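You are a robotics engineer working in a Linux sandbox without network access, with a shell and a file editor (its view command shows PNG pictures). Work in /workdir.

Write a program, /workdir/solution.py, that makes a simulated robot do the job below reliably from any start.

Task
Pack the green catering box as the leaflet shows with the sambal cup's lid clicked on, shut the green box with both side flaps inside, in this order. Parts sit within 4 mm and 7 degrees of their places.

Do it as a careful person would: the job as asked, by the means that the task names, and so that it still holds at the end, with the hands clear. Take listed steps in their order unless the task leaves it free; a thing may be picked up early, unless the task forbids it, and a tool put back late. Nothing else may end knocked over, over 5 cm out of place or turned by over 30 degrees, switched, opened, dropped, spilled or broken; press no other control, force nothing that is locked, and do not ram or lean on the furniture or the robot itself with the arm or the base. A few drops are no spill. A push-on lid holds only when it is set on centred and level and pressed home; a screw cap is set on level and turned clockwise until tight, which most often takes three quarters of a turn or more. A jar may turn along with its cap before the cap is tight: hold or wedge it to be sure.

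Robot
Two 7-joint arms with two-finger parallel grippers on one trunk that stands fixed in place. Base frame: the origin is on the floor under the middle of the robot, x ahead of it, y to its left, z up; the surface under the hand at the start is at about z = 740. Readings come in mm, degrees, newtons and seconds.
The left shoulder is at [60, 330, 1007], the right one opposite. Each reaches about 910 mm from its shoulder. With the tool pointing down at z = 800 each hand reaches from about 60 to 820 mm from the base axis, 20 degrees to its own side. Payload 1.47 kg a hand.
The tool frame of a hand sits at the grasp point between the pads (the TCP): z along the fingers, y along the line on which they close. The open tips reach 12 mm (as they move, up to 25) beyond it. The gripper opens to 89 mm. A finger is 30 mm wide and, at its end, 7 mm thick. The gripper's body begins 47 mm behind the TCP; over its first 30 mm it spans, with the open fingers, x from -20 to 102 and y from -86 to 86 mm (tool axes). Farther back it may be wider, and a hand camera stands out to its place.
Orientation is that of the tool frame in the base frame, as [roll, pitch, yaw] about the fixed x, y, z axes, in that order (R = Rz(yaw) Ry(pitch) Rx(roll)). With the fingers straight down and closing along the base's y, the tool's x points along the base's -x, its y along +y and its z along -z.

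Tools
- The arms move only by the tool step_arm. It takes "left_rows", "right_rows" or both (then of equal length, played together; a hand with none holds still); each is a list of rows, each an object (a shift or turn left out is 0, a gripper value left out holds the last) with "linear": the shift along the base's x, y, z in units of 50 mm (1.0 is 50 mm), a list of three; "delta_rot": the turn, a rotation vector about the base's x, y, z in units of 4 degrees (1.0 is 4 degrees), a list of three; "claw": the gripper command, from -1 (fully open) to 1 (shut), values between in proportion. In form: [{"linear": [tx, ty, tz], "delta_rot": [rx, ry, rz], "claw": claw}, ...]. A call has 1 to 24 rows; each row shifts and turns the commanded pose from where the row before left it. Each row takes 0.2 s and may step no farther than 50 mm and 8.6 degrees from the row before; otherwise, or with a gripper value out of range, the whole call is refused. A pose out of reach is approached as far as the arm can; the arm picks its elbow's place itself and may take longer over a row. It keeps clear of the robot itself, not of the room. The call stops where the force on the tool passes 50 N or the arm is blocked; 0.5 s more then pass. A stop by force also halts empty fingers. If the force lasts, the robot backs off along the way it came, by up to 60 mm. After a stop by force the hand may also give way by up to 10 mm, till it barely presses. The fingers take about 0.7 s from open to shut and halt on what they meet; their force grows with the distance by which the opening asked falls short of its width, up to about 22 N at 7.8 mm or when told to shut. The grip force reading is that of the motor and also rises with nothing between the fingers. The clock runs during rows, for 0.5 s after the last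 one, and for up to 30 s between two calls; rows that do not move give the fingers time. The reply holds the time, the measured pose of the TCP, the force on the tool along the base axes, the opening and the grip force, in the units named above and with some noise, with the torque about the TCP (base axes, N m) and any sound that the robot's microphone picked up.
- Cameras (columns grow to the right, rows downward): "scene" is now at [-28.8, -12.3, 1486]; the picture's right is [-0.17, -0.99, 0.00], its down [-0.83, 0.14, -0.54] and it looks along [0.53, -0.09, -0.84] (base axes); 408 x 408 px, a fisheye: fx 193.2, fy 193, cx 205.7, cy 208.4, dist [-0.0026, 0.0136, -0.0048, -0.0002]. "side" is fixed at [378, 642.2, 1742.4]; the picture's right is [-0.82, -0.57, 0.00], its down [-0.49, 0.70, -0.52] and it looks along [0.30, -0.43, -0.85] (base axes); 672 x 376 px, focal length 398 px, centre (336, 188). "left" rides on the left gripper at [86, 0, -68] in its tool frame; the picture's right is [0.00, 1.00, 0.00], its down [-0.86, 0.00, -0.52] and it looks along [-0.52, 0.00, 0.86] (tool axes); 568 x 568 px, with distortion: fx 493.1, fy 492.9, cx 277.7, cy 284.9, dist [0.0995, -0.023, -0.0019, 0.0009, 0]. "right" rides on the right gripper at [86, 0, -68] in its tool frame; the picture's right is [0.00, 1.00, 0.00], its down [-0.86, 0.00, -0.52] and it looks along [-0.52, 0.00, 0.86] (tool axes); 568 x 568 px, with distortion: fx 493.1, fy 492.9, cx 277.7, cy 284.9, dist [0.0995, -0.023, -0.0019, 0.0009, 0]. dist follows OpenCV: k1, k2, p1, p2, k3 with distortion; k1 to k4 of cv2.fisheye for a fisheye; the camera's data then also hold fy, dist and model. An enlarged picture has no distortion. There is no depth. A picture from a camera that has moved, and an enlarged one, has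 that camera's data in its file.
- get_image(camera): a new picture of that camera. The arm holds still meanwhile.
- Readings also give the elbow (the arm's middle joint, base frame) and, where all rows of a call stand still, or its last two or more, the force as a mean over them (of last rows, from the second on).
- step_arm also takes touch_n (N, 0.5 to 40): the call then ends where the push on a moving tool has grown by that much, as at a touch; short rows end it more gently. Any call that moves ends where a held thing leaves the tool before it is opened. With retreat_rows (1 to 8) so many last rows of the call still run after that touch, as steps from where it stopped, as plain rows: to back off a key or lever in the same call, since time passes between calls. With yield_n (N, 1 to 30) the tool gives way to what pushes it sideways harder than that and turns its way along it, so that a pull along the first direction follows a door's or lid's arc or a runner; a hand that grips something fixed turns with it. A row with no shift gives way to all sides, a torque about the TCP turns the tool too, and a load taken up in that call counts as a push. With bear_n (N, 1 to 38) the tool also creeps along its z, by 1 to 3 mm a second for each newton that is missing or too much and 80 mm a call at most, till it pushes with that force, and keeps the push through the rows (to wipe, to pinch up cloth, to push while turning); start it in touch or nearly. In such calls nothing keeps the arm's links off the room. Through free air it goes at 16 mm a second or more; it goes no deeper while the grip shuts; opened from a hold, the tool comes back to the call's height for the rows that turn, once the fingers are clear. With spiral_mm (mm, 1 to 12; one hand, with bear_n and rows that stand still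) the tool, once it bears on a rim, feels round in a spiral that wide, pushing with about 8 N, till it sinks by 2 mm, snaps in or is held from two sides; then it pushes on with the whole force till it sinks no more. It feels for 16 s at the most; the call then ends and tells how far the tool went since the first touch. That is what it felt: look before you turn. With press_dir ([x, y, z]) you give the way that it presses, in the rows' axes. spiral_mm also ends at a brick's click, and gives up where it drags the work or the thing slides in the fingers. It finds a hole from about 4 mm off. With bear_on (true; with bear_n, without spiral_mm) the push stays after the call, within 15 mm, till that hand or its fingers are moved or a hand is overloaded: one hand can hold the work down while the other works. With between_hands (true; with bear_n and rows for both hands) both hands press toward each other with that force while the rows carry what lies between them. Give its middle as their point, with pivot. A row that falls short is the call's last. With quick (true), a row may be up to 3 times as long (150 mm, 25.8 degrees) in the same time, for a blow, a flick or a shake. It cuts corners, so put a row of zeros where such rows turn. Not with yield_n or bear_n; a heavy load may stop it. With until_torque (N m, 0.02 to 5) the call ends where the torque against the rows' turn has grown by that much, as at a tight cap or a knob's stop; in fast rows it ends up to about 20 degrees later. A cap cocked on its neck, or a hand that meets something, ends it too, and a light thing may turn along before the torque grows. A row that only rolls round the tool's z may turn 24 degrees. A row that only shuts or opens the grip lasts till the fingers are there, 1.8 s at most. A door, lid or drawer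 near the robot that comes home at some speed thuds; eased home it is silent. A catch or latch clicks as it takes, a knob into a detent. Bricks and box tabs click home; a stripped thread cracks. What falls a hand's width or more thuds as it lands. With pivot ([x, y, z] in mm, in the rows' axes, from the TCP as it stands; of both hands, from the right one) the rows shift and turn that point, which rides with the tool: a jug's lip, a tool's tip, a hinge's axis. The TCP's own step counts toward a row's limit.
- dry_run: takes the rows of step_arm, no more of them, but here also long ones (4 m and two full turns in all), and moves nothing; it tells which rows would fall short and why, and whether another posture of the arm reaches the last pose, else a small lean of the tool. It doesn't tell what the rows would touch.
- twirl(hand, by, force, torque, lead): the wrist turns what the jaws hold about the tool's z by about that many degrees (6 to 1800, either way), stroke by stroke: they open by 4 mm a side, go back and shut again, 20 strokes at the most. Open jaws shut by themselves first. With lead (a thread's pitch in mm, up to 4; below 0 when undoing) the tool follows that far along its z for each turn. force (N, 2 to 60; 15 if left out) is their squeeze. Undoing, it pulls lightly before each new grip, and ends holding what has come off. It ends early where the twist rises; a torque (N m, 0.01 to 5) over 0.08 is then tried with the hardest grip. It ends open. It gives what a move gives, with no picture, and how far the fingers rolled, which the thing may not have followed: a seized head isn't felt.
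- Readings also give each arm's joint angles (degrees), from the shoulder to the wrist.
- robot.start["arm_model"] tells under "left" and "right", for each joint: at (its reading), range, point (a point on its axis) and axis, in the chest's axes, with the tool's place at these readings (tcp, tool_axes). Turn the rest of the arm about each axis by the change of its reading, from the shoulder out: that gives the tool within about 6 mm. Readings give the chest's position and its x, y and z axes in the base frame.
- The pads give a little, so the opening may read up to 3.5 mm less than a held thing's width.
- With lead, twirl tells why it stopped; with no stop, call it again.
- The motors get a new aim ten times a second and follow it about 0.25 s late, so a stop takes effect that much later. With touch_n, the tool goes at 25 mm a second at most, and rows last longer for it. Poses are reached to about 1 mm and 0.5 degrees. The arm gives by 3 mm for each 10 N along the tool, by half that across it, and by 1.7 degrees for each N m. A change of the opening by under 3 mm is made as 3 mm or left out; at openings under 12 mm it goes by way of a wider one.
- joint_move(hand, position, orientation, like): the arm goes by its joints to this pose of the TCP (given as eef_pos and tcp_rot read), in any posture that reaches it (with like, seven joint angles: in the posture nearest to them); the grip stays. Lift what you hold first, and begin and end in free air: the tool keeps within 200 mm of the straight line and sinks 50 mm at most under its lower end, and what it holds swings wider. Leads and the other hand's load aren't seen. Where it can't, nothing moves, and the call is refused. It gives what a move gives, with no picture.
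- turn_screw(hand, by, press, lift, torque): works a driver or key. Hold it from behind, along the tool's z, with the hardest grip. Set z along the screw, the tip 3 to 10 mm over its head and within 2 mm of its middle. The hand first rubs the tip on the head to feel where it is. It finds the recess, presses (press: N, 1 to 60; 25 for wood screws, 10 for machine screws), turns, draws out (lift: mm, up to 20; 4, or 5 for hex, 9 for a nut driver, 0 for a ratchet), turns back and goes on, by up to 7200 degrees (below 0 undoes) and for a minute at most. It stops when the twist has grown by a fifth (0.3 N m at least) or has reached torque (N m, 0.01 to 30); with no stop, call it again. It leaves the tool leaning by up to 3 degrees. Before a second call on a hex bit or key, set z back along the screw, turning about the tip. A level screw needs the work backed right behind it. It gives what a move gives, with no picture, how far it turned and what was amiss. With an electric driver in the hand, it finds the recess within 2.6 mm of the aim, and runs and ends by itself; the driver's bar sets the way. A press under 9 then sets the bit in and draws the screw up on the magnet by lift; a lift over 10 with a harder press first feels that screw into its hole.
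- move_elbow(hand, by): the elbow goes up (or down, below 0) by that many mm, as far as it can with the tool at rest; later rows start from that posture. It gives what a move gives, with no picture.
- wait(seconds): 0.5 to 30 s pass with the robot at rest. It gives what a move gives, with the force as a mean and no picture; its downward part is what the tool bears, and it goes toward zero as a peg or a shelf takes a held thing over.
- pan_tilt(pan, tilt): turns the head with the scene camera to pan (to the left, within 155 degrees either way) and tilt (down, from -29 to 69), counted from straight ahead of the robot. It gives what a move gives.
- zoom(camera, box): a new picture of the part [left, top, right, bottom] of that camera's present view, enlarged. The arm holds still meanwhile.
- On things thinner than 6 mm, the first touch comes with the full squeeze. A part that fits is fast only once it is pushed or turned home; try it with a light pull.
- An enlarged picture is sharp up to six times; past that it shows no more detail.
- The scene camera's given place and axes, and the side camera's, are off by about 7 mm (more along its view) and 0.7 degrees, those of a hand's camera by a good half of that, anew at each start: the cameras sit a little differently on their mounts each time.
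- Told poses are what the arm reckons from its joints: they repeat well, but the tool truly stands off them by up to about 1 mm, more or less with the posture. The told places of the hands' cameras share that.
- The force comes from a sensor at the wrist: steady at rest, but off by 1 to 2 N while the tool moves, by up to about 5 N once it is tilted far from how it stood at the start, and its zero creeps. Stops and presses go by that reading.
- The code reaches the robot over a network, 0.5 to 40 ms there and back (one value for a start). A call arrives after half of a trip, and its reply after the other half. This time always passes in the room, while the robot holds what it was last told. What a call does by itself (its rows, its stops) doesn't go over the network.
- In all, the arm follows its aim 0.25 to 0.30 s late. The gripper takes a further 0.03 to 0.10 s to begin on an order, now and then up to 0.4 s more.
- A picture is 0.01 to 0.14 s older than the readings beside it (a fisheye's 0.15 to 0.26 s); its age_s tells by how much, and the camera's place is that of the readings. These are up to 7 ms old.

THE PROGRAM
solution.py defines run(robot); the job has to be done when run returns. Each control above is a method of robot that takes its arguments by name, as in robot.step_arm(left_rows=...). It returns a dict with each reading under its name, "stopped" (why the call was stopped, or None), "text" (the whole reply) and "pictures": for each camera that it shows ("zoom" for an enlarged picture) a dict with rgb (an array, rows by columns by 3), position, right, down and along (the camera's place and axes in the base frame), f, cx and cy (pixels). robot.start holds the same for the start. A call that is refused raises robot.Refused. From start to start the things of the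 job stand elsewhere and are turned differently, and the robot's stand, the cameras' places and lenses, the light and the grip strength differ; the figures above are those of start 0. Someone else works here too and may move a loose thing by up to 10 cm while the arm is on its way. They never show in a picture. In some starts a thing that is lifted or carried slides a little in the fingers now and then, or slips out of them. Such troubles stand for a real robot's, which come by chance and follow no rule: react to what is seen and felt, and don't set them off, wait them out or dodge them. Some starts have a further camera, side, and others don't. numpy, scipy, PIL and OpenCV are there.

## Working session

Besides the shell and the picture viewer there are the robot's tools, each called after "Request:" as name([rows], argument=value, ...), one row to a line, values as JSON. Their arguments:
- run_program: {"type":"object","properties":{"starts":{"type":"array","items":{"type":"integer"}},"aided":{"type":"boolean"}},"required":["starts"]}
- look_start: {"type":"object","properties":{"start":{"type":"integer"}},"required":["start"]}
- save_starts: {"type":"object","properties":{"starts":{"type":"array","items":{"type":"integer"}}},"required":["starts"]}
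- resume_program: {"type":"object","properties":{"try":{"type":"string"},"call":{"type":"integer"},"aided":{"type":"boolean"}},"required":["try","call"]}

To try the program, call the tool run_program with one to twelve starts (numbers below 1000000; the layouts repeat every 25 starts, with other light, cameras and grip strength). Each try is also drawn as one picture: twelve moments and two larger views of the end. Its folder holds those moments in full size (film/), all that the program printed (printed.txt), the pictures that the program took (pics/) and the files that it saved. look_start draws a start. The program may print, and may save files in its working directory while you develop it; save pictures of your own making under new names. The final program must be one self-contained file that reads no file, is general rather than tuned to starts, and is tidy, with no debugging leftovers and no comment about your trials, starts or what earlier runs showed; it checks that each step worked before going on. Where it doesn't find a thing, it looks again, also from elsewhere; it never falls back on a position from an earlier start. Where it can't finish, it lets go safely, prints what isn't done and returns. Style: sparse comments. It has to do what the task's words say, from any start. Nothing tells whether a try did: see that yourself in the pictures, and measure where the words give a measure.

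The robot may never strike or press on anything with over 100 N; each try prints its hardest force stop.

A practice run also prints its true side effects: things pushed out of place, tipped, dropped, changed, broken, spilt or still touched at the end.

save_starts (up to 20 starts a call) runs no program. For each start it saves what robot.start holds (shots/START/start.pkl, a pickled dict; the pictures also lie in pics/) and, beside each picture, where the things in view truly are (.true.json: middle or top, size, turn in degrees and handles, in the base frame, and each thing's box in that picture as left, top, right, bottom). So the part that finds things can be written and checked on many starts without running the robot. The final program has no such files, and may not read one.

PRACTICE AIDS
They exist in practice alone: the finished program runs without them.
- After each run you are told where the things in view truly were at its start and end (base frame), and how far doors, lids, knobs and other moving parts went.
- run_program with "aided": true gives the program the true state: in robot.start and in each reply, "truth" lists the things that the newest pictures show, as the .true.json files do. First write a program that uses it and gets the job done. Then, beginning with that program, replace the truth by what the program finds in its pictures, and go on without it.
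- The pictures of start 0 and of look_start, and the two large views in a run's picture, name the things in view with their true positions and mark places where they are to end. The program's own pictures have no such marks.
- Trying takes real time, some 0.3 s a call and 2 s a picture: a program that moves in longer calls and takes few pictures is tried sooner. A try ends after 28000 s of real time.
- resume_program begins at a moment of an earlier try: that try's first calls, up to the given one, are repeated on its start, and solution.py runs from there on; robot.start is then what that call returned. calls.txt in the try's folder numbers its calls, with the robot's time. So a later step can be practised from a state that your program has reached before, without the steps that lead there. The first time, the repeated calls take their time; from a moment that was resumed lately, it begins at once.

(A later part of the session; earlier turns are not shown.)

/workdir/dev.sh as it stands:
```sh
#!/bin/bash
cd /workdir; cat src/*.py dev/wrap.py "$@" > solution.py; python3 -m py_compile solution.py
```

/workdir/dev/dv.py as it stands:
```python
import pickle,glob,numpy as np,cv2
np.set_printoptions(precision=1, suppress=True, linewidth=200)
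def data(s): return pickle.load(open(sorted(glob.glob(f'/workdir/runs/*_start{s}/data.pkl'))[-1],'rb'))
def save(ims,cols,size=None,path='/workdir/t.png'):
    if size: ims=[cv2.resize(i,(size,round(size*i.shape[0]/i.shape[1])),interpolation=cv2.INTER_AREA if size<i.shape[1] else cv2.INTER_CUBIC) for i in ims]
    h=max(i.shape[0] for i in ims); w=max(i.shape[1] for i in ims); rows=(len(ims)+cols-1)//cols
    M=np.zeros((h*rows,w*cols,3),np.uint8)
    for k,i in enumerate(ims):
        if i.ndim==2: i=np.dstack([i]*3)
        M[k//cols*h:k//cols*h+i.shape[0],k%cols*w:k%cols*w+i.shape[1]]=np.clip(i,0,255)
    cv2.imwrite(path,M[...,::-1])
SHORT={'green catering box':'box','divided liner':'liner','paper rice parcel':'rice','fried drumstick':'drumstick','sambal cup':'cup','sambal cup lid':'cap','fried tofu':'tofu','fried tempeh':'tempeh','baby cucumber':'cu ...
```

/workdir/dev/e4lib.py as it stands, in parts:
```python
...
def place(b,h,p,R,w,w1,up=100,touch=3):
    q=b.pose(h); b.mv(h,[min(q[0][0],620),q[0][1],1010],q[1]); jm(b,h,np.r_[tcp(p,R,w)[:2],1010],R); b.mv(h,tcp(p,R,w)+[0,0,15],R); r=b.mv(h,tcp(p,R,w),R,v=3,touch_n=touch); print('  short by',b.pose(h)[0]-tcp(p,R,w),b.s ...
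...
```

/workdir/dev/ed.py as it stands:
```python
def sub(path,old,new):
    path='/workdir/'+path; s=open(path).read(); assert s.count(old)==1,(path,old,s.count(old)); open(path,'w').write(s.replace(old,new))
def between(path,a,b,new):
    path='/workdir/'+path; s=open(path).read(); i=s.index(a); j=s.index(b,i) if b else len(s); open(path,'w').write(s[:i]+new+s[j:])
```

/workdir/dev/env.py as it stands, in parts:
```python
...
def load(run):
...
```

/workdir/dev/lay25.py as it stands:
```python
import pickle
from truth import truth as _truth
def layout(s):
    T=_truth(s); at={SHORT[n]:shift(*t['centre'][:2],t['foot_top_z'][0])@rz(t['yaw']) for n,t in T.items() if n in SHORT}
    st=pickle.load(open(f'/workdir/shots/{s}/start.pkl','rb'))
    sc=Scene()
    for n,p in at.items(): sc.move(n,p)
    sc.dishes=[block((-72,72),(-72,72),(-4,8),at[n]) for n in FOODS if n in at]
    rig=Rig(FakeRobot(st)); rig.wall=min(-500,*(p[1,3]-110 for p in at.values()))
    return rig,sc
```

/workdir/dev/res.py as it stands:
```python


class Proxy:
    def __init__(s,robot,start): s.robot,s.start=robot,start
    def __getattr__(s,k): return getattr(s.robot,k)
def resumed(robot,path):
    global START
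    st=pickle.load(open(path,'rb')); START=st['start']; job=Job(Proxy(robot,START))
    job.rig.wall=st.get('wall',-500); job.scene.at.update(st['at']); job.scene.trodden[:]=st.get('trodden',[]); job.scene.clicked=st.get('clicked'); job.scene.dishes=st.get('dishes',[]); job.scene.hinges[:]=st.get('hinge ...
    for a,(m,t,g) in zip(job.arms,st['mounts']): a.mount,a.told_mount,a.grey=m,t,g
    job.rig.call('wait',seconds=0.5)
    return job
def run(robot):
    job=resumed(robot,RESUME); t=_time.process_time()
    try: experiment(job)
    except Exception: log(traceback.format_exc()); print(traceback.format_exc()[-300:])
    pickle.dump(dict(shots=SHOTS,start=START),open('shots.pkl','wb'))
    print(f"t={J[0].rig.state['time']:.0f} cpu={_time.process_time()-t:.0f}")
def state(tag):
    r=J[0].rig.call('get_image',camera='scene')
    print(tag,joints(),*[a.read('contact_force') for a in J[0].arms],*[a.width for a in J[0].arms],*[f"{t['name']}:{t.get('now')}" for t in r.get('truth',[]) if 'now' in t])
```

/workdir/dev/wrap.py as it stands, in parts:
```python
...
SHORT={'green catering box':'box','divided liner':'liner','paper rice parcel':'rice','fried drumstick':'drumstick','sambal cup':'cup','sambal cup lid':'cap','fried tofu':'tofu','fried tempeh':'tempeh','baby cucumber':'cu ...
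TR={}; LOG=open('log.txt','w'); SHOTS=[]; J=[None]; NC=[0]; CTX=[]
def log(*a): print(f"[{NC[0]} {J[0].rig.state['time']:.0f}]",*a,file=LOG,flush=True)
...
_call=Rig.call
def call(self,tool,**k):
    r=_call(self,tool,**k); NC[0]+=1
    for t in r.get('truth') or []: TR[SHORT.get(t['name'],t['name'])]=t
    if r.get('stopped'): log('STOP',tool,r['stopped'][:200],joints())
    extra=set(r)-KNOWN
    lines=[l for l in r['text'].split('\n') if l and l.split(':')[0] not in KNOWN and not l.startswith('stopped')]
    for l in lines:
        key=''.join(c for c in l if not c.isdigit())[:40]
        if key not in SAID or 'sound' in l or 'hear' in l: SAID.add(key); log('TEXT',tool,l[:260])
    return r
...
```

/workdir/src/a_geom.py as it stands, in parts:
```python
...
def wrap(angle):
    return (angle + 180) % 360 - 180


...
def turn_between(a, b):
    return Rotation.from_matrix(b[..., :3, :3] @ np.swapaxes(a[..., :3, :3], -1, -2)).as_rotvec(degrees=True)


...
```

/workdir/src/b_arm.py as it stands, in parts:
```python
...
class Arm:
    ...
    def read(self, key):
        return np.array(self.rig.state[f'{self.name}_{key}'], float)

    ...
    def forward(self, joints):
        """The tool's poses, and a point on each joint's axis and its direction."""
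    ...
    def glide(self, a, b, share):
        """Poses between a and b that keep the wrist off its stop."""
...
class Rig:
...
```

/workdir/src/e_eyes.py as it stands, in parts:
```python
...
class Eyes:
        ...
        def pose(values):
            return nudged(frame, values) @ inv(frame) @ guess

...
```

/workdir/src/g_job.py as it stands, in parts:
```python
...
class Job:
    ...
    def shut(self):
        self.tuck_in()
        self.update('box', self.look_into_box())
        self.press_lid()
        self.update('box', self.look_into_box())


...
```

View /workdir/runs/033_start6/film.png

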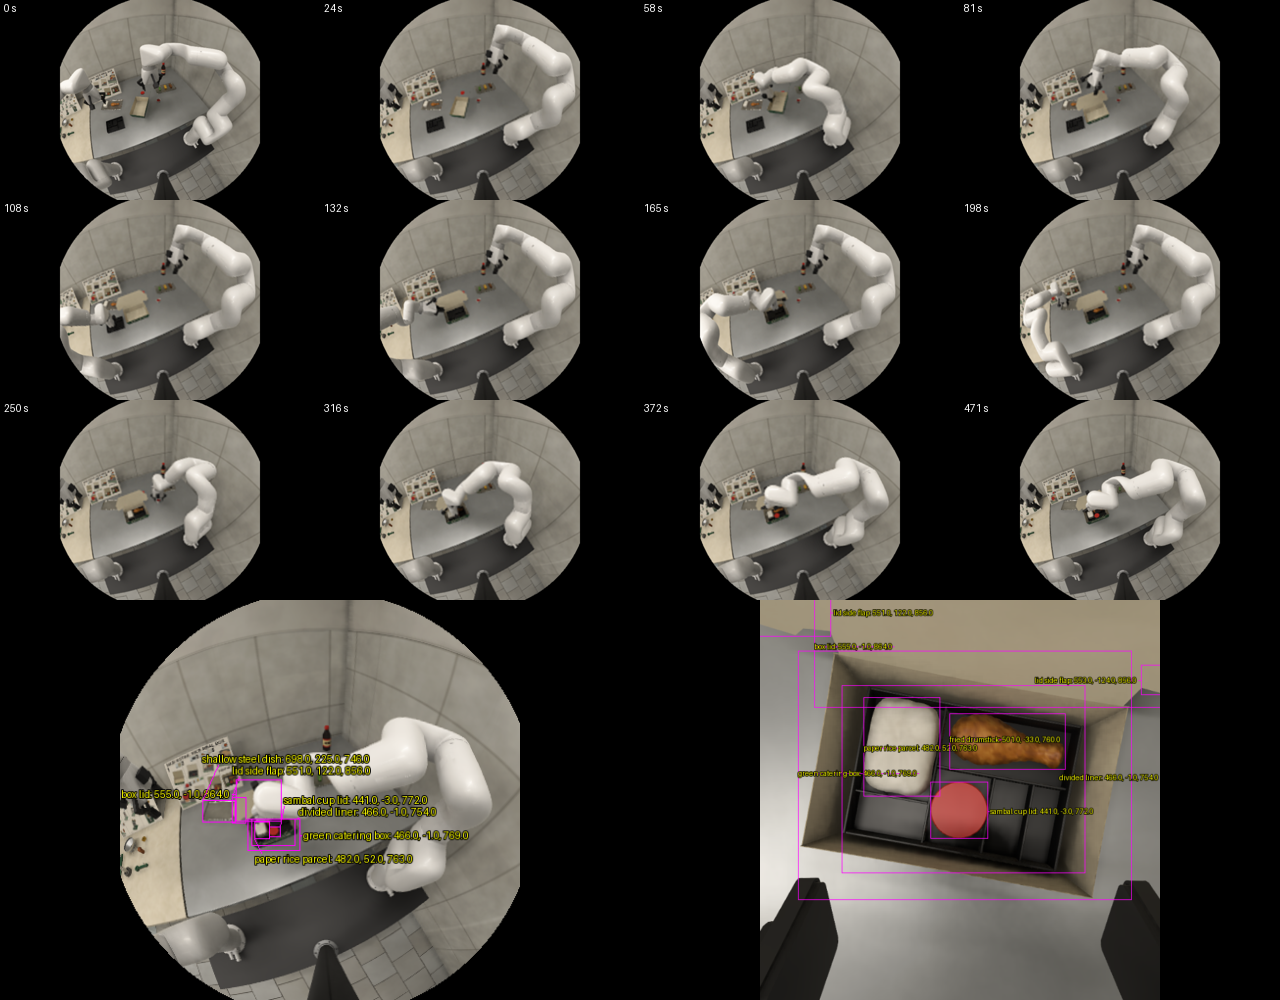

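```bash
cd /workdir && ls runs/033_start6 runs/033_start6/film start0/pics; python3 -c "
import json,glob
f=sorted(glob.glob('shots/0/pics/*side*true.json'))[0]
for t in (lambda d: d if isinstance(d,list) else d.get('things',d))(json.load(open(f))): print(json.dumps(t)[:420])
" | head -20
```

```text
runs/033_start6:
calls.txt
film
film.png
log.txt
pics
printed.txt
shots.pkl
solution.py
state_127.pkl
state_161.pkl
state_195.pkl
state_287.pkl
state_92.pkl

runs/033_start6/film:
00_0s.png
01_24s.png
02_58s.png
03_81s.png
04_108s.png
05_132s.png
06_165s.png
07_198s.png
08_250s.png
09_316s.png
10_372s.png
11_471s.png

start0/pics:
000_left.json
000_left.png
000_right.json
000_right.png
000_scene.json
000_scene.png
000_side.json
000_side.png
{"name": "green catering box", "centre": [452.0, 110.0, 769.0], "size": [212.0, 139.0, 57.0], "yaw": -27.0, "tilt": 0, "foot_top_z": [740.0, 797.0], "box": [387, 185, 476, 273]}
{"name": "divided liner", "centre": [453.0, 334.0, 753.0], "size": [176.0, 120.0, 26.0], "yaw": 92.0, "tilt": 0, "foot_top_z": [740.0, 766.0], "box": [345, 257, 422, 343]}
{"name": "paper rice parcel", "centre": [698.0, 314.0, 764.0], "size": [54.0, 75.0, 40.0], "yaw": -96.0, "tilt": 0, "foot_top_z": [744.0, 784.0], "box": [296, 224, 325, 253]}
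{"name": "baby cucumber", "centre": [607.0, -250.0, 756.0], "size": [55.0, 26.0, 25.0], "yaw": -17.0, "tilt": 0, "foot_top_z": [744.0, 769.0], "box": [430, 117, 445, 131]}
{"name": "fried drumstick", "centre": [686.0, 204.0, 760.0], "size": [98.0, 42.0, 32.0], "yaw": -88.0, "tilt": 0, "foot_top_z": [744.0, 776.0], "box": [325, 200, 349, 227]}
{"name": "sambal cup", "centre": [609.0, -98.0, 755.0], "size": [40.0, 40.0, 30.0], "yaw": -180.0, "tilt": 0, "foot_top_z": [740.0, 770.0], "box": [408, 147, 421, 163]}
{"name": "fried tofu", "centre": [599.0, -314.0, 758.0], "size": [27.0, 56.0, 29.0], "yaw": -102.0, "tilt": 0, "foot_top_z": [744.0, 773.0], "box": [440, 104, 458, 121]}
{"name": "fried tempeh", "centre": [591.0, -377.0, 760.0], "size": [21.0, 57.0, 32.0], "yaw": -93.0, "tilt": 0, "foot_top_z": [744.0, 776.0], "box": [450, 94, 469, 110]}
{"name": "sambal cup lid", "centre": [810.0, 30.0, 745.0], "size": [45.0, 45.0, 10.0], "yaw": 100.0, "tilt": 0, "foot_top_z": [740.0, 750.0], "box": [330, 148, 344, 161]}
{"name": "lid side flap", "centre": [381.0, 241.0, 856.0], "handles": [[356.0, 249.0, 839.0]], "moves": "turns", "axis": [0.12, 0.22, 0.97], "pivot": [393.0, 217.0, 797.0], "now": -0.0, "shut_open": [101.0, 0.0], "box": [429, 254, 442, 283]}
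{"name": "box lid", "centre": [491.0, 186.0, 865.0], "handles": [[499.0, 202.0, 932.0]], "moves": "turns", "axis": [0.89, -0.46, 0.0], "pivot": [393.0, 217.0, 797.0], "now": -8.1, "shut_open": [97.0, 0.0], "box": [381, 184, 431, 268]}
{"name": "lid side flap", "centre": [600.0, 128.0, 856.0], "handles": [[621.0, 112.0, 839.0]], "moves": "turns", "axis": [-0.12, -0.22, -0.97], "pivot": [585.0, 147.0, 894.0], "now": -0.0, "shut_open": [101.0, 0.0], "box": [375, 181, 387, 202]}
{"name": "shallow steel dish", "centre": [691.0, 249.0, 746.0], "size": [250.0, 130.0, 12.0], "yaw": -96.0, "tilt": 0, "foot_top_z": [740.0, 752.0], "box": [281, 185, 371, 270]}
```

```bash
cd /workdir && ls runs/033_start7/state* runs/033_start2/state* && python3 - <<'EOF'
exec(open('/workdir/dev/ed.py').read())
sub('dev/wrap.py',"    r=_call(self,tool,**k); NC[0]+=1\n","""    t0=self.state['time']; r=_call(self,tool,**k); NC[0]+=1
    if tool!='get_image':
        hs=[a for a in self.arms if a.name+'_rows' in k or k.get('hand')==a.name]
        print(NC[0],'/'.join(CTX[-2:]),tool[:5],max([len(k.get(a.name+'_rows',[])) for a in self.arms]),f"{r['time']-t0:.1f}s",*[f"{a.name[0]} {a.pose[:3,3].round(1)} {a.read('joint angles').round().astype(int).tolist()} w{a.width} g{a.read('finger_force')} F{a.force}" for a in hs],file=TRACE,flush=True)
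""")
sub('dev/wrap.py',"TR={}; LOG=","TRACE=open('trace.txt','w'); TR={}; LOG=")
EOF
cat > dev/x1.py <<'EOF'
RESUME='/workdir/runs/033_start7/state_439.pkl'
_c2=Rig.call
def c2(self,tool,**k):
    r=_c2(self,tool,**k)
    if tool=='step_arm' and abs(self.right.read('joint angles')[2])>30 and not SAID&{'x'}: SAID.add('x'); print(r['text'])
    return r
Rig.call=c2
def experiment(job):
    job.shut()
EOF
./dev.sh dev/res.py dev/x1.py
```

```text
runs/033_start2/state_151.pkl
runs/033_start2/state_185.pkl
runs/033_start2/state_219.pkl
runs/033_start7/state_115.pkl
runs/033_start7/state_150.pkl
runs/033_start7/state_185.pkl
runs/033_start7/state_281.pkl
runs/033_start7/state_336.pkl
runs/033_start7/state_371.pkl
runs/033_start7/state_404.pkl
runs/033_start7/state_439.pkl
```

Request:
resume_program(try="033_start7", call=439, aided=true)

```text
start 7: the program ran to its end; ended at 606 s after 25 calls; force stops 0; side effects: none; picture: runs/034_start7/film.png
truly, at the start (base frame, mm): green catering box middle [572.0, 22.0, 769.0], turned -91.0 degrees; divided liner middle [423.0, 340.0, 753.0], turned -163.0 degrees; paper rice parcel middle [718.0, 375.0, 764.0], turned -89.0 degrees; baby cucumber middle [787.0, -109.0, 756.0], turned -25.0 degrees; fried drumstick middle [719.0, 265.0, 760.0], turned -81.0 degrees; sambal cup middle [488.0, -226.0, 755.0], turned -159.0 degrees; fried tofu middle [771.0, -172.0, 758.0], turned -110.0 degrees; fried tempeh middle [754.0, -233.0, 760.0], turned -101.0 degrees; sambal cup lid middle [581.0, -344.0, 745.0], turned 122.0 degrees; lid side flap middle [654.0, -103.0, 856.0], turned to -0.0 degrees (shut 101.0, open 0.0); lid side flap middle [658.0, 143.0, 856.0], turned to -0.0 degrees (shut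 101.0, open 0.0); box lid middle [658.0, 20.0, 865.0], turned to -8.1 degrees (shut 97.0, open 0.0); shallow steel dish middle [771.0, -172.0, 746.0], turned -105.0 degrees; shallow steel dish middle [719.0, 310.0, 746.0], turned -89.0 degrees
truly, at the end (base frame, mm): green catering box middle [432.0, -1.0, 769.0], turned -91.0 degrees; divided liner middle [432.0, -1.0, 754.0], turned -91.0 degrees; paper rice parcel middle [452.0, 57.0, 763.0], turned 91.0 degrees; baby cucumber middle [390.0, 53.0, 756.0], turned 86.0 degrees; fried drumstick middle [465.0, -32.0, 760.0], turned -91.0 degrees; sambal cup middle [407.0, 3.0, 758.0], turned -113.0 degrees; fried tofu middle [406.0, -41.0, 758.0], turned 91.0 degrees; fried tempeh middle [405.0, -71.0, 759.0], turned -91.0 degrees; sambal cup lid middle [407.0, 3.0, 772.0], turned -146.0 degrees; lid side flap middle [443.0, -102.0, 828.0], turned to 91.1 degrees (shut 101.0, open 0.0); lid side flap middle [447.0, 100.0, 828.0], turned to 91.1 degrees (shut 101.0, open 0.0); box lid middle [455.0, -1.0, 848.0], turned to 49.0 degrees (shut 97.0, open 0.0)
truly, parts that move: lid side flap turns from 101 (shut) to 0 (open) degrees: -0 at the start, -0 to -0 on the way, -0 at the end; lid side flap turns from 101 (shut) to 0 (open) degrees: -0 at the start, -0 to -0 on the way, -0 at the end; box lid turns from 97 (shut) to 0 (open) degrees: -8.1 at the start, -10.2 to 49 on the way, 49 at the end; lid side flap turns from 101 (shut) to 0 (open) degrees: -0 at the start, -0 to -0 on the way, -0 at the end; lid side flap turns from 101 (shut) to 0 (open) degrees: -0 at the start, -0 to -0 on the way, -0 at the end; lid side flap turns from 101 (shut) to 0 (open) degrees: -0 at the start, -0 to -0 on the way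, -0 at the end; lid side flap turns from 101 (shut) to 0 (open) degrees: -0 at the start, -0 to -0 on the way, -0 at the end; lid side flap turns from 101 (shut) to 0 (open) degrees: -0 at the start, -0 to -0 on the way, -0 at the end
time: 579.6
left_eef_pos: [500.7, 96.4, 900.2]
left_tcp_rot: [-177.7, 15.6, 7.0]
left_contact_force: [-0.6, -0.2, 0.7]
left_ft_torque: [0.0, -0.07, 0.0]
left_grip_width: 0.4
left_finger_force: 4.5
left_joint angles: [23.6, 20.5, 1.8, 99.9, 5.9, 74.2, 29.7]
left_elbow: [198.0, 268.1, 1263.1]
right_eef_pos: [542.6, -192.9, 959.5]
right_tcp_rot: [-173.6, -18.8, 57.2]
right_contact_force: [-0.4, -0.2, 0.1]
right_ft_torque: [0.04, -0.08, -0.02]
right_grip_width: 24.8
right_finger_force: 0.2
right_joint angles: [52.9, 1.9, -44.3, 119.8, 24.6, 53.7, -63.4]
right_elbow: [118.0, -314.1, 1298.8]
right joints allow a turn about the tool's z of: [260.0, -110.0]
chest position: [-0.1, -0.1, 1007.0]
chest axes: [[1.0, 0.0, 0.0], [0.0, 1.0, 0.0], [0.0, 0.0, 1.0]]
head pan, tilt: [1.4, 56.4]
[1:]}, **options))
    ~~~~~~~~~~~~~~~^^^^^^^^^^^^^^^^^^^^^^^^^^^^^^^^^^^^^^^^^^^^^^^^^^^^^^^^^^^^^^^^^^^^^^^
  File "solution.py", line 1096, in unhindered
    raise Trouble(stopped)
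<run_path>.Trouble: stopped in row 11 (right hand): the arm was blocked; the commanded pose is now the measured one

t=606 cpu=0
```

```bash
cd /workdir && cat runs/034_start7/trace.txt | cut -c1-260
```

```text
1  wait 0 560.8s
2 shut/tuck_in step_ 1 1.4s l [ 429.9  310.8 1167.1] [-6, -18, 0, 103, 13, 96, 86] w25.2 g0.0 F[ 0.5  0.  -0.4]
3 shut/tuck_in step_ 23 5.2s l [549.3 128.5 960.3] [11, 25, 12, 84, 1, 86, -69] w25.2 g0.0 F[-0.3 -0.1  0.7]
5 shut/tuck_in step_ 4 3.5s l [530.6 130.7 892.1] [10, 24, 12, 97, 1, 74, -69] w25.2 g0.0 F[-0.4 -0.4  0.7]
6 shut/tuck_in step_ 1 0.9s l [530.4 130.8 891.7] [10, 24, 12, 97, 1, 74, -69] w2.8 g0.1 F[-0.4 -0.4  0.6]
7 shut/tuck_in step_ 15 3.6s l [500.6  96.7 900.2] [24, 20, 2, 100, 6, 74, 30] w0.4 g4.8 F[-0.2  0.4  0.6]
8 shut/tuck_in step_ 1 1.3s r [383.1 -21.9 946.5] [42, -19, 1, 153, -9, 15, 14] w24.8 g0.2 F[-0.1  0.   0.3]
9 shut/tuck_in joint 0 0.9s r [383.3 -21.9 960.4] [43, -21, 1, 152, -8, 18, 13] w24.8 g0.1 F[ 0.  -0.1  0.3]
10 shut/tuck_in step_ 6 2.0s r [ 542.6 -192.9  959.5] [53, 2, -44, 120, 25, 54, -63] w24.8 g0.2 F[-0.4 -0.2  0.1]
11 shut/tuck_in step_ 5 1.7s r [ 542.8 -133.6  958.8] [48, 27, -37, 86, 19, 88, -79] w24.8 g0.1 F[-0.5  0.   0.2]
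13 shut/tuck_in step_ 4 3.4s r [ 524.3 -133.9  892.9] [52, 27, -37, 98, 20, 77, -80] w24.8 g0.1 F[-0.5  0.   0.5]
14 shut/tuck_in step_ 1 0.9s r [ 524.3 -134.   893.1] [52, 26, -37, 98, 21, 77, -81] w3.6 g0.2 F[-0.8 -0.1  0.5]
15 shut/tuck_in step_ 15 3.7s r [496.6 -99.  899.8] [69, 29, -53, 101, 28, 79, 16] w3.6 g0.0 F[-0.8 -0.3  0.2]
16 shut/tuck_in step_ 1 0.8s r [496.5 -98.8 899.6] [69, 29, -53, 101, 28, 79, 16] w0.4 g23.3 F[-0.7  0.3  0.3]
17 shut/tuck_in step_ 4 1.4s l [480.   96.1 897.5] [26, 9, 2, 117, 2, 57, 35] w0.8 g4.6 F[ 0.7 -0.4  0.7] r [477.7 -99.  896.9] [87, 17, -63, 118, 19, 59, 23] w0.4 g23.8 F[-0.2  0.8  2.5]
18 shut/tuck_in step_ 4 1.3s l [454.7  97.5 887.4] [29, -2, 4, 136, -10, 36, 46] w0.8 g4.7 F[ 1.5 -0.7  0.3] r [452.1 -97.8 886.8] [103, -6, -70, 136, -20, 38, 56] w0.4 g23.1 F[ 1.9 -0.6  5. ]
19 shut/tuck_in step_ 4 1.5s l [432.1  97.  871.5] [25, -7, 9, 149, -42, 20, 78] w0.8 g4.4 F[ 1.8 -0.9  1. ] r [426.2 -98.  871.1] [88, -12, -53, 148, -57, 29, 91] w0.4 g23.2 F[-0.9  0.1  2.9]
20 shut/tuck_in step_ 4 1.4s l [415.4  98.2 850.3] [19, -6, 17, 152, -96, 21, 132] w0.8 g4.3 F[ 1.6 -1.5 -0.3] r [411.3 -97.3 849.4] [83, -8, -44, 152, -94, 30, 131] w0.4 g23.1 F[0.4 1.9 0.6]
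21 shut/tuck_in step_ 1 1.0s l [415.5  99.3 849.1] [19, -6, 17, 152, -96, 21, 133] w14.0 g0.0 F[ 1.2  0.3 -1.7]
22 shut/tuck_in step_ 1 1.0s r [411.3 -98.3 849.1] [83, -8, -44, 152, -94, 30, 131] w14.0 g0.0 F[-0.2 -0.4  0.6]
23 shut/tuck_in step_ 13 3.1s l [457.4  96.8 978.1] [47, -6, -15, 122, -4, 59, 41] w14.0 g0.0 F[ 0.4  0.  -0.3] r [454.  -97.4 977.3] [109, -20, -71, 122, -24, 63, 59] w14.0 g0.1 F[-0.5 -0.1  0. ]
24 shut/tuck_in joint 0 1.9s l [ 429.7  310.7 1167. ] [-6, -18, 0, 103, 13, 96, 85] w14.0 g0.0 F[ 0.2 -0.3 -0.8]
25 shut/tuck_in step_ 11 2.9s r [ 430.9 -301.  1159.7] [71, -35, -49, 104, -15, 96, 110] w14.0 g0.1 F[-0.6  0.   0.1]
```

```bash
cd /workdir && cat > dev/k1.py <<'EOF'
exec(open('/workdir/dev/env.py').read())
import re
rig,V=load('033_start7')
rows=[]
for l in open('/workdir/runs/034_start7/trace.txt'):
    for m in re.finditer(r' ([lr]) \[[^\]]*\] (\[[^\]]*\])',l): rows.append((int(l.split()[0]),m[1],np.array(eval(m[2]),float),'joint' in l))
def follow(arm,q,poses,w=np.ones(7),k=0):
    q=q.copy()[None]
    for pose in poses:
        for _ in range(3):
            reached,points,axes=arm.forward(q)
            error=np.hstack([(pose-reached)[:,:3,3],250*np.radians(turn_between(reached,pose[None]))])
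            jac=np.concatenate([np.cross(axes,reached[:,None,:3,3]-points),250*axes],-1)[0]
            q=q+np.degrees(w*np.linalg.lstsq((jac*w[:,None]).T,error[0],rcond=None)[0])
    return q[0]
last={}
for n,h,q,j in rows:
    arm=rig.left if h=='l' else rig.right
    if h in last and not j and np.abs(q-last[h]).max()>8:
        a,b=arm.forward(np.array([last[h],q]))[0]
        print(n,h,last[h],q,follow(arm,last[h],arm.glide(a,b,np.linspace(0,1,40)[1:])).round())
    last[h]=q
EOF
python3 dev/k1.py
```

```text
3 l [ -6. -18.   0. 103.  13.  96.  86.] [ 11.  25.  12.  84.   1.  86. -69.] [ 11.  25.  12.  84.   1.  86. -69.]
5 l [ 11.  25.  12.  84.   1.  86. -69.] [ 10.  24.  12.  97.   1.  74. -69.] [ 10.  24.  12.  97.   1.  74. -69.]
7 l [ 10.  24.  12.  97.   1.  74. -69.] [ 24.  20.   2. 100.   6.  74.  30.] [ 24.  20.   2. 100.   6.  74.  30.]
10 r [ 43. -21.   1. 152.  -8.  18.  13.] [ 53.   2. -44. 120.  25.  54. -63.] [ 54.   2. -45. 120.  25.  54. -63.]
11 r [ 53.   2. -44. 120.  25.  54. -63.] [ 48.  27. -37.  86.  19.  88. -79.] [ 49.  27. -38.  86.  19.  88. -79.]
13 r [ 48.  27. -37.  86.  19.  88. -79.] [ 52.  27. -37.  98.  20.  77. -80.] [ 51.  27. -36.  98.  20.  77. -80.]
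15 r [ 52.  26. -37.  98.  21.  77. -81.] [ 69.  29. -53. 101.  28.  79.  16.] [ 68.  29. -52. 101.  28.  79.  16.]
17 l [ 24.  20.   2. 100.   6.  74.  30.] [ 26.   9.   2. 117.   2.  57.  35.] [ 26.   9.   2. 117.   2.  57.  35.]
17 r [ 69.  29. -53. 101.  28.  79.  16.] [ 87.  17. -63. 118.  19.  59.  23.] [ 85.  16. -61. 118.  18.  59.  24.]
18 l [ 26.   9.   2. 117.   2.  57.  35.] [ 29.  -2.   4. 136. -10.  36.  46.] [ 29.  -2.   4. 136. -10.  36.  46.]
18 r [ 87.  17. -63. 118.  19.  59.  23.] [103.  -6. -70. 136. -20.  38.  56.] [103.  -6. -70. 136. -20.  38.  56.]
19 l [ 29.  -2.   4. 136. -10.  36.  46.] [ 25.  -7.   9. 149. -42.  20.  78.] [ 25.  -7.   9. 149. -42.  20.  78.]
19 r [103.  -6. -70. 136. -20.  38.  56.] [ 88. -12. -53. 148. -57.  29.  91.] [ 89. -12. -54. 148. -57.  29.  91.]
20 l [ 25.  -7.   9. 149. -42.  20.  78.] [ 19.  -6.  17. 152. -96.  21. 132.] [ 20.  -6.  16. 152. -96.  21. 132.]
20 r [ 88. -12. -53. 148. -57.  29.  91.] [ 83.  -8. -44. 152. -94.  30. 131.] [ 84.  -8. -45. 152. -94.  30. 131.]
23 l [ 19.  -6.  17. 152. -96.  21. 133.] [ 47.  -6. -15. 122.  -4.  59.  41.] [ 35.  -6.  -4. 122.  -3.  59.  40.]
23 r [ 83.  -8. -44. 152. -94.  30. 131.] [109. -20. -71. 122. -24.  63.  59.] [103. -15. -67. 122. -19.  61.  55.]
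25 r [109. -20. -71. 122. -24.  63.  59.] [ 71. -35. -49. 104. -15.  96. 110.] [ 71. -35. -49. 104. -15.  96. 110.]
```

```bash
cd /workdir
sed -n '/take rice/,/SKIP/p' runs/033_start1/log.txt | cut -c1-170 | sed -n '1,75p' | grep -v "fit box\|fit liner\|fit drum\|TROUBLE in pack"; echo; grep -B22 -A12 "cup is not in its place" runs/033_start7/log.txt | cut -c1-170 | head -50
```

```text
[143 198] take rice
[145 202]   fit rice [45] 0.82 moved 3.1 err [ 1.2 -2.3  0. ] -0.1 
[148 204]   fit rice [46] 0.66 moved 2.0 err [ 1.5 -0.3  0. ] 0.3 
[154 210]   fit rice [47] 0.46 moved 1.2 err [ 1.  -1.3  0. ] 0.6 
[155 211]   grip 50 52.2 4.3
[156 212]   took left 270/0 cost 15 width 52.2 force 4.7
[156 212] bring left
[158 213]   held 48 err [30.2  1.9 65.4] -31.7 tilt 9 50.0 0.1 J3 -0.5
[158 213]   fit rice [48] 0.19 moved 1.0 err [30.8  1.6 64.6] -31.5 
[161 215]   SLIP rice ['pack', 'bring'] from [703.1 418.6 744. ] at [703.1 418.9 813.4] lies [703.0, 389.0, 764.0] -39.0 tilt 0 [744.0, 784.0] box [467.3  35. ]
[161 215] TROUBLE in bring the rice slipped out of the fingers
[161 215] recover
[162 215] STOP step_arm stopped in row 1 (left hand): the held thing left the tool; the commanded pose is now the measured one l[-8,42,0,76,1,62,-1] r[-6,-18,0,103,13,96,
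[163 216] inspect
[169 226] hunt rice
[173 231]   search rice 2 0.88 err [-0.3 -1.2 -0. ] 0.4
[173 231] pack rice
[173 231] take rice
[175 233]   fit rice [54] 0.86 moved 0.7 err [ 0.4 -1.1 -0. ] -0.1 
[178 236]   fit rice [55] 0.82 moved 0.3 err [ 0.5 -1.4 -0. ] 0.2 
[181 239]   fit rice [56] 0.58 moved 0.9 err [ 0.1 -2.2  0. ] 0.8 
[182 240]   grip 50 52.2 5.1
[183 241]   took left 270/0 cost 15 width 52.2 force 4.8
[183 241] bring left
[185 242]   held 57 err [ 0.1 -1.8  0.3] 0.2 tilt 0 52.2 4.9 J3 -1.4
[185 242]   fit rice [57] 0.67 moved 3.6 err [-0.  -0.8 -1.5] 0.0 
[186 246] STOP step_arm stopped in row 15 (left hand): the held thing left the tool; the commanded pose is now the measured one l[0,-4,17,142,1,42,-33] r[-6,-18,0,103,13,
[187 246]   held 58 err [-42.  -11.2  72. ] -10.0 tilt 0 50.0 0.0 J3 16.9
[187 246]   fit rice [58] 0.06 moved 0.9 err [-42.  -10.4  71.7] -10.0 
[190 248]   SLIP rice ['pack', 'bring'] from [703.5 390.4 744. ] at [441.1 217.2 811.9] lies [466.0, 254.0, 760.0] -129.0 tilt 0 [740.0, 780.0] box [467.1  35.1]
[190 248] TROUBLE in bring the rice slipped out of the fingers
[190 248] recover
[191 248] inspect
[197 258] hunt rice
[201 266]   search rice 2 0.67 err [0.4 2.2 4. ] 0.1
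[201 266] pack rice
[201 266] take rice
[203 268]   fit rice [64] 0.89 moved 3.3 err [ 1.2 -1.1  4. ] 0.6 
[206 273]   fit rice [65] 0.48 moved 3.2 err [-0.4  1.7  4. ] -0.1 
[206 273] TROUBLE in take the rice is not where it was
[206 273] recover
[207 274] inspect
[213 286] hunt rice
[217 295]   search rice 2 0.76 err [0.8 0.1 4. ] -0.2
[217 295] pack rice
[217 295] take rice
[219 296]   fit rice [70] 0.88 moved 1.0 err [ 1.2 -0.8  4. ] 0.8 
[222 301]   fit rice [71] 0.47 moved 3.6 err [-0.3  2.5  4. ] 0.1 
[222 301] TROUBLE in take the rice is not where it was
[222 301] recover
[223 302] inspect
[229 315] hunt rice
[233 323]   search rice 2 0.74 err [ 0.6 -0.1  4. ] -0.1
[233 323] pack rice
[233 323] take rice
[235 325]   fit rice [76] 0.89 moved 0.9 err [ 0.9 -1.   4. ] 0.7 
[238 330]   fit rice [77] 0.48 moved 3.4 err [-0.4  2.2  4. ] 0.1 
[238 330] TROUBLE in take the rice is not where it was

[185 247] take cup
[188 255]   fit cup [55] 0.68 moved 1.4 err [ 2.  -0.9  0. ]  
[191 257]   fit cup [56] 0.82 moved 1.7 err [3.  0.5 0. ]  
[197 263]   fit cup [57] 0.63 moved 0.4 err [3.2 0.2 0. ]  
[198 264]   grip 36 39.6 18.3
[199 265]   took right 180/0 cost 4 width 39.6 force 18.3
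[199 265] bring right
[202 270]   held 58 err [-5.4  0.7 -0.5]  tilt 0 39.6 18.6 J3 17.7
[202 270]   fit liner [58] 0.59 moved 2.1 err [-2.4  0.8 -0. ] -0.3 
[204 272]   held 59 err [-5.5  0.5  0.3]  tilt 0 39.6 18.3 J3 13.8
[204 272]   fit liner [59] 0.55 moved 0.2 err [-2.4  0.9 -0. ] -0.2 
[207 274] put right
[209 276]   held 60 err [-5.7  1.4 -0. ]  tilt 0 39.6 18.5 J3 13.2
[209 276]   BEFORE cup[ 0.6 -0.5 -0.5] tilt 0 box [434.0, 0.0, 769.0] -90.0 line[-0.  -1.  -0.5]-1 lid -9.2 hand r 180/0
[212 278]   held 61 err [-5.3  1.5  1.1]  tilt 0 45.2 0.1 J3 13.1
[212 278]   AFTER cup[ 0.6 -0.5 -1.5] tilt 0 box [434.0, 0.0, 769.0] -90.0 line[-0.  -2.  -0.5]-1 lid -9.2 hand r 180/0
[213 279] inspect
[220 292]   fit box [62, 63] 0.91 moved 1.4 err [-0.3  1.1 -0.5] -0.1 [105.2  -1.    0.9]
[220 292]   fit liner [62, 63] 0.61 moved 0.4 err [-1.   1.7 -0. ] 0.2 
[220 292]   fit drumstick [62, 63] 0.91 moved 1.0 err [-0.8  2.1 -1.2] -0.3 
[220 292]   fit rice [62, 63] 0.73 moved 2.4 err [-1.   2.2 -0.3] -0.6 
[220 292]   fit cup [62, 63] 0.42 moved 2.8 err [0.4 1.5 1. ]  
[220 292] TROUBLE in pack the cup is not in its place
[220 292] recover
[220 292] inspect
[228 312]   fit box [64, 65] 0.95 moved 0.4 err [ 0.   1.4 -0.5] -0.2 [104.2   0.6   1.1]
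[228 312]   fit liner [64, 65] 0.65 moved 0.2 err [-0.6  2.1 -0. ] 0.2 
[228 312]   fit drumstick [64, 65] 0.89 moved 0.6 err [-0.6  2.2 -0.6] -0.4 
[228 312]   fit rice [64, 65] 0.72 moved 0.5 err [-0.6  2.3  0.1] -0.5 
[228 312]   fit cup [64, 65] 0.43 moved 2.7 err [0.7 1.7 1. ]  
[228 312] hunt cup
[232 319]   search cup 2 0.61 err [ 1.6  0.9 -3. ] 
[232 319] pack cup
[232 319] nudge cup
[232 319] take cup
```

```bash
cd /workdir && cat dev/p3.py; grep -B6 -A14 "the cucumber is not where" runs/033_start4/log.txt | cut -c1-170 | head -30;  grep -B8 -A8 "the drumstick is not where" runs/033_start5/log.txt | cut -c1-170 | head -22
```

```text
exec(open('/workdir/dev/env.py').read()); exec(open('/workdir/dev/lay25.py').read())
def desc(G): return f"{round(bearing(G[:3,1])+90)%360}/{np.degrees(np.arcsin(G[2,0])):.0f}"
for s in [int(a) for a in sys.argv[1:]] or range(25):
    rig,sc=layout(s); rig.wall=min(-500,*(p[1,3]-110 for p in sc.at.values())); t=time.time(); best=None; n=0
    if len(sc.at)<9: print(s,'missing',set(ORDER)-set(sc.at)); continue
    for pose,inway in itertools.islice(box_spots(rig.arms,sc),5):
        n+=1
        w=[None] if pose is sc.at['box'] else transfers(rig.arms,sc,'box',pose)
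        if not w: continue
        h=hard_things(rig.arms,sc,pose)
        if best is None or h<best[0]: best=(h,pose,w[0]); IW=inway
        if h==0: break
    t1=time.time()-t
    if best is None: print(s,'NO SPOT',n); continue
    h,pose,w=best; out=[f"box {pose[:2,3].round()} {yaw_of(pose):.0f} n{n} h{h} {IW or ''}"]
    for name in ('box',)+ORDER:
        goal=pose if name=='box' else sc.target(name)
        if name=='box' and w is None: continue
        t=time.time(); w=best_transfer(rig.arms,sc,name,goal) or best_transfer(rig.arms,sc,name,goal,3); txt='NONE'
        if w:
            held=w.turn@w.grasp; body=hand_blocks(GRIP[name].width)+carried(inv(held),sc.shape(name))
            r=route(w.arm,hover(sc.at[name],held),hover(goal,w.grasp),body,sc.obstacles(name)+carried(w.arm.other.rest,hand_blocks(OPEN)),sc.at['box'])
            txt=f"{w.arm.name[0]}{desc(w.grasp)}"+(f"c{w.cost:.0f}" if w.cost>70 else '')+(f" h{max(p[2,3] for p in r)-r[-1][2,3]:.0f}" if max(p[2,3] for p in r)-r[-1][2,3]>8 else '')+(f" {time.time()-t:.0f}s" if time.time()-t>4 else '')
        out.append(f"{name[:3]}:{txt}"); sc.move(name,goal)
    print(s,' '.join(out),flush=True)
[472 604]   RESULT temp[-0.8 -3.  -1.5]0 believed [2.5 0.2] l[-6,-18,0,103,13,96,85] r[47,-14,4,142,-21,35,50]
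[472 604] pack cucumber
[472 604] take cucumber
[476 611]   fit cucumber [119] 0.98 moved 1.9 err [ 1.  -2.7  0.5] -0.1 
[479 614]   fit cucumber [120] 0.94 moved 1.8 err [-0.8 -3.2  0.5] 0.1 
[484 620]   fit cucumber [121] 0.02 moved 0.2 err [ -0.3 -63.9   0.5] 0.1 
[484 620] TROUBLE in take the cucumber is not where it was
[484 620] TROUBLE in pack the cucumber is not where it was
[484 620] recover
[485 621] inspect
[491 632]   fit box [122, 123] 0.82 moved 0.4 err [-1.2 -0.5 -0.5] -0.1 [103.3   1.2   0.3]
[491 632]   fit liner [122, 123] 0.57 moved 0.3 err [-0.4  0.2 -0. ] 0.3 
[491 632]   fit drumstick [122, 123] 0.89 moved 0.8 err [-1.2  0.1 -2.3] -0.2 
[491 632]   fit rice [122, 123] 0.67 moved 0.7 err [-2.5 -0.4 -1.4] -0.3 
[491 632]   fit cap [122, 123] 0.87 moved 0.7 err [-1.6 -0.4 -2.9]  
[491 632]   fit tofu [122, 123] 0.80 moved 0.7 err [-1.6  0.  -1.5] -0.0 
[491 632]   fit tempeh [122, 123] 0.82 moved 1.4 err [-0.7 -0.1 -1.9] -0.3 
[491 632] hunt cucumber
[496 640]   search cucumber 2 0.81 err [ 1.3 -1.4  0.5] 0.1
[496 640] pack cucumber
[496 640] take cucumber
[498 642]   fit cucumber [126] 0.98 moved 0.5 err [ 1.3 -1.9  0.5] -0.1 
[185 266] inspect
[191 275]   fit box [51, 52] 0.97 moved 2.5 err [ 1.   0.6 -0.5] -0.5 [105.3   0.7   0.9]
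[191 275]   fit liner [51, 52] 0.71 moved 1.0 err [ 0.7 -0.4 -0. ] 0.4 
[191 275]   RESULT line[ 0.   2.  -0.5]-1 believed [1.  0.1] l[-6,-18,0,103,13,96,86] r[46,-10,0,140,-39,29,67]
[191 275] pack drumstick
[191 275] take drumstick
[194 281]   fit drumstick [53] 0.89 moved 1.2 err [-1.5  0.4 -0. ] -0.3 
[197 286]   fit drumstick [54] 0.07 moved 1.1 err [ 17.3 -21.5  -0. ] 0.6 
[197 286] TROUBLE in take the drumstick is not where it was
[197 286] TROUBLE in pack the drumstick is not where it was
[197 286] recover
[198 287] inspect
[203 295]   fit box [55, 56] 0.71 moved 1.5 err [-0.5  0.3 -0.5] -0.3 [103.5   0.7   0.4]
[203 295]   fit liner [55, 56] 0.64 moved 0.8 err [-0.5 -1.6 -0. ] 0.5 
[203 295] hunt drumstick
[207 300]   search drumstick 2 0.89 err [-0.9  0.1  0. ] -0.3
[207 300] pack drumstick
[207 300] take drumstick
```

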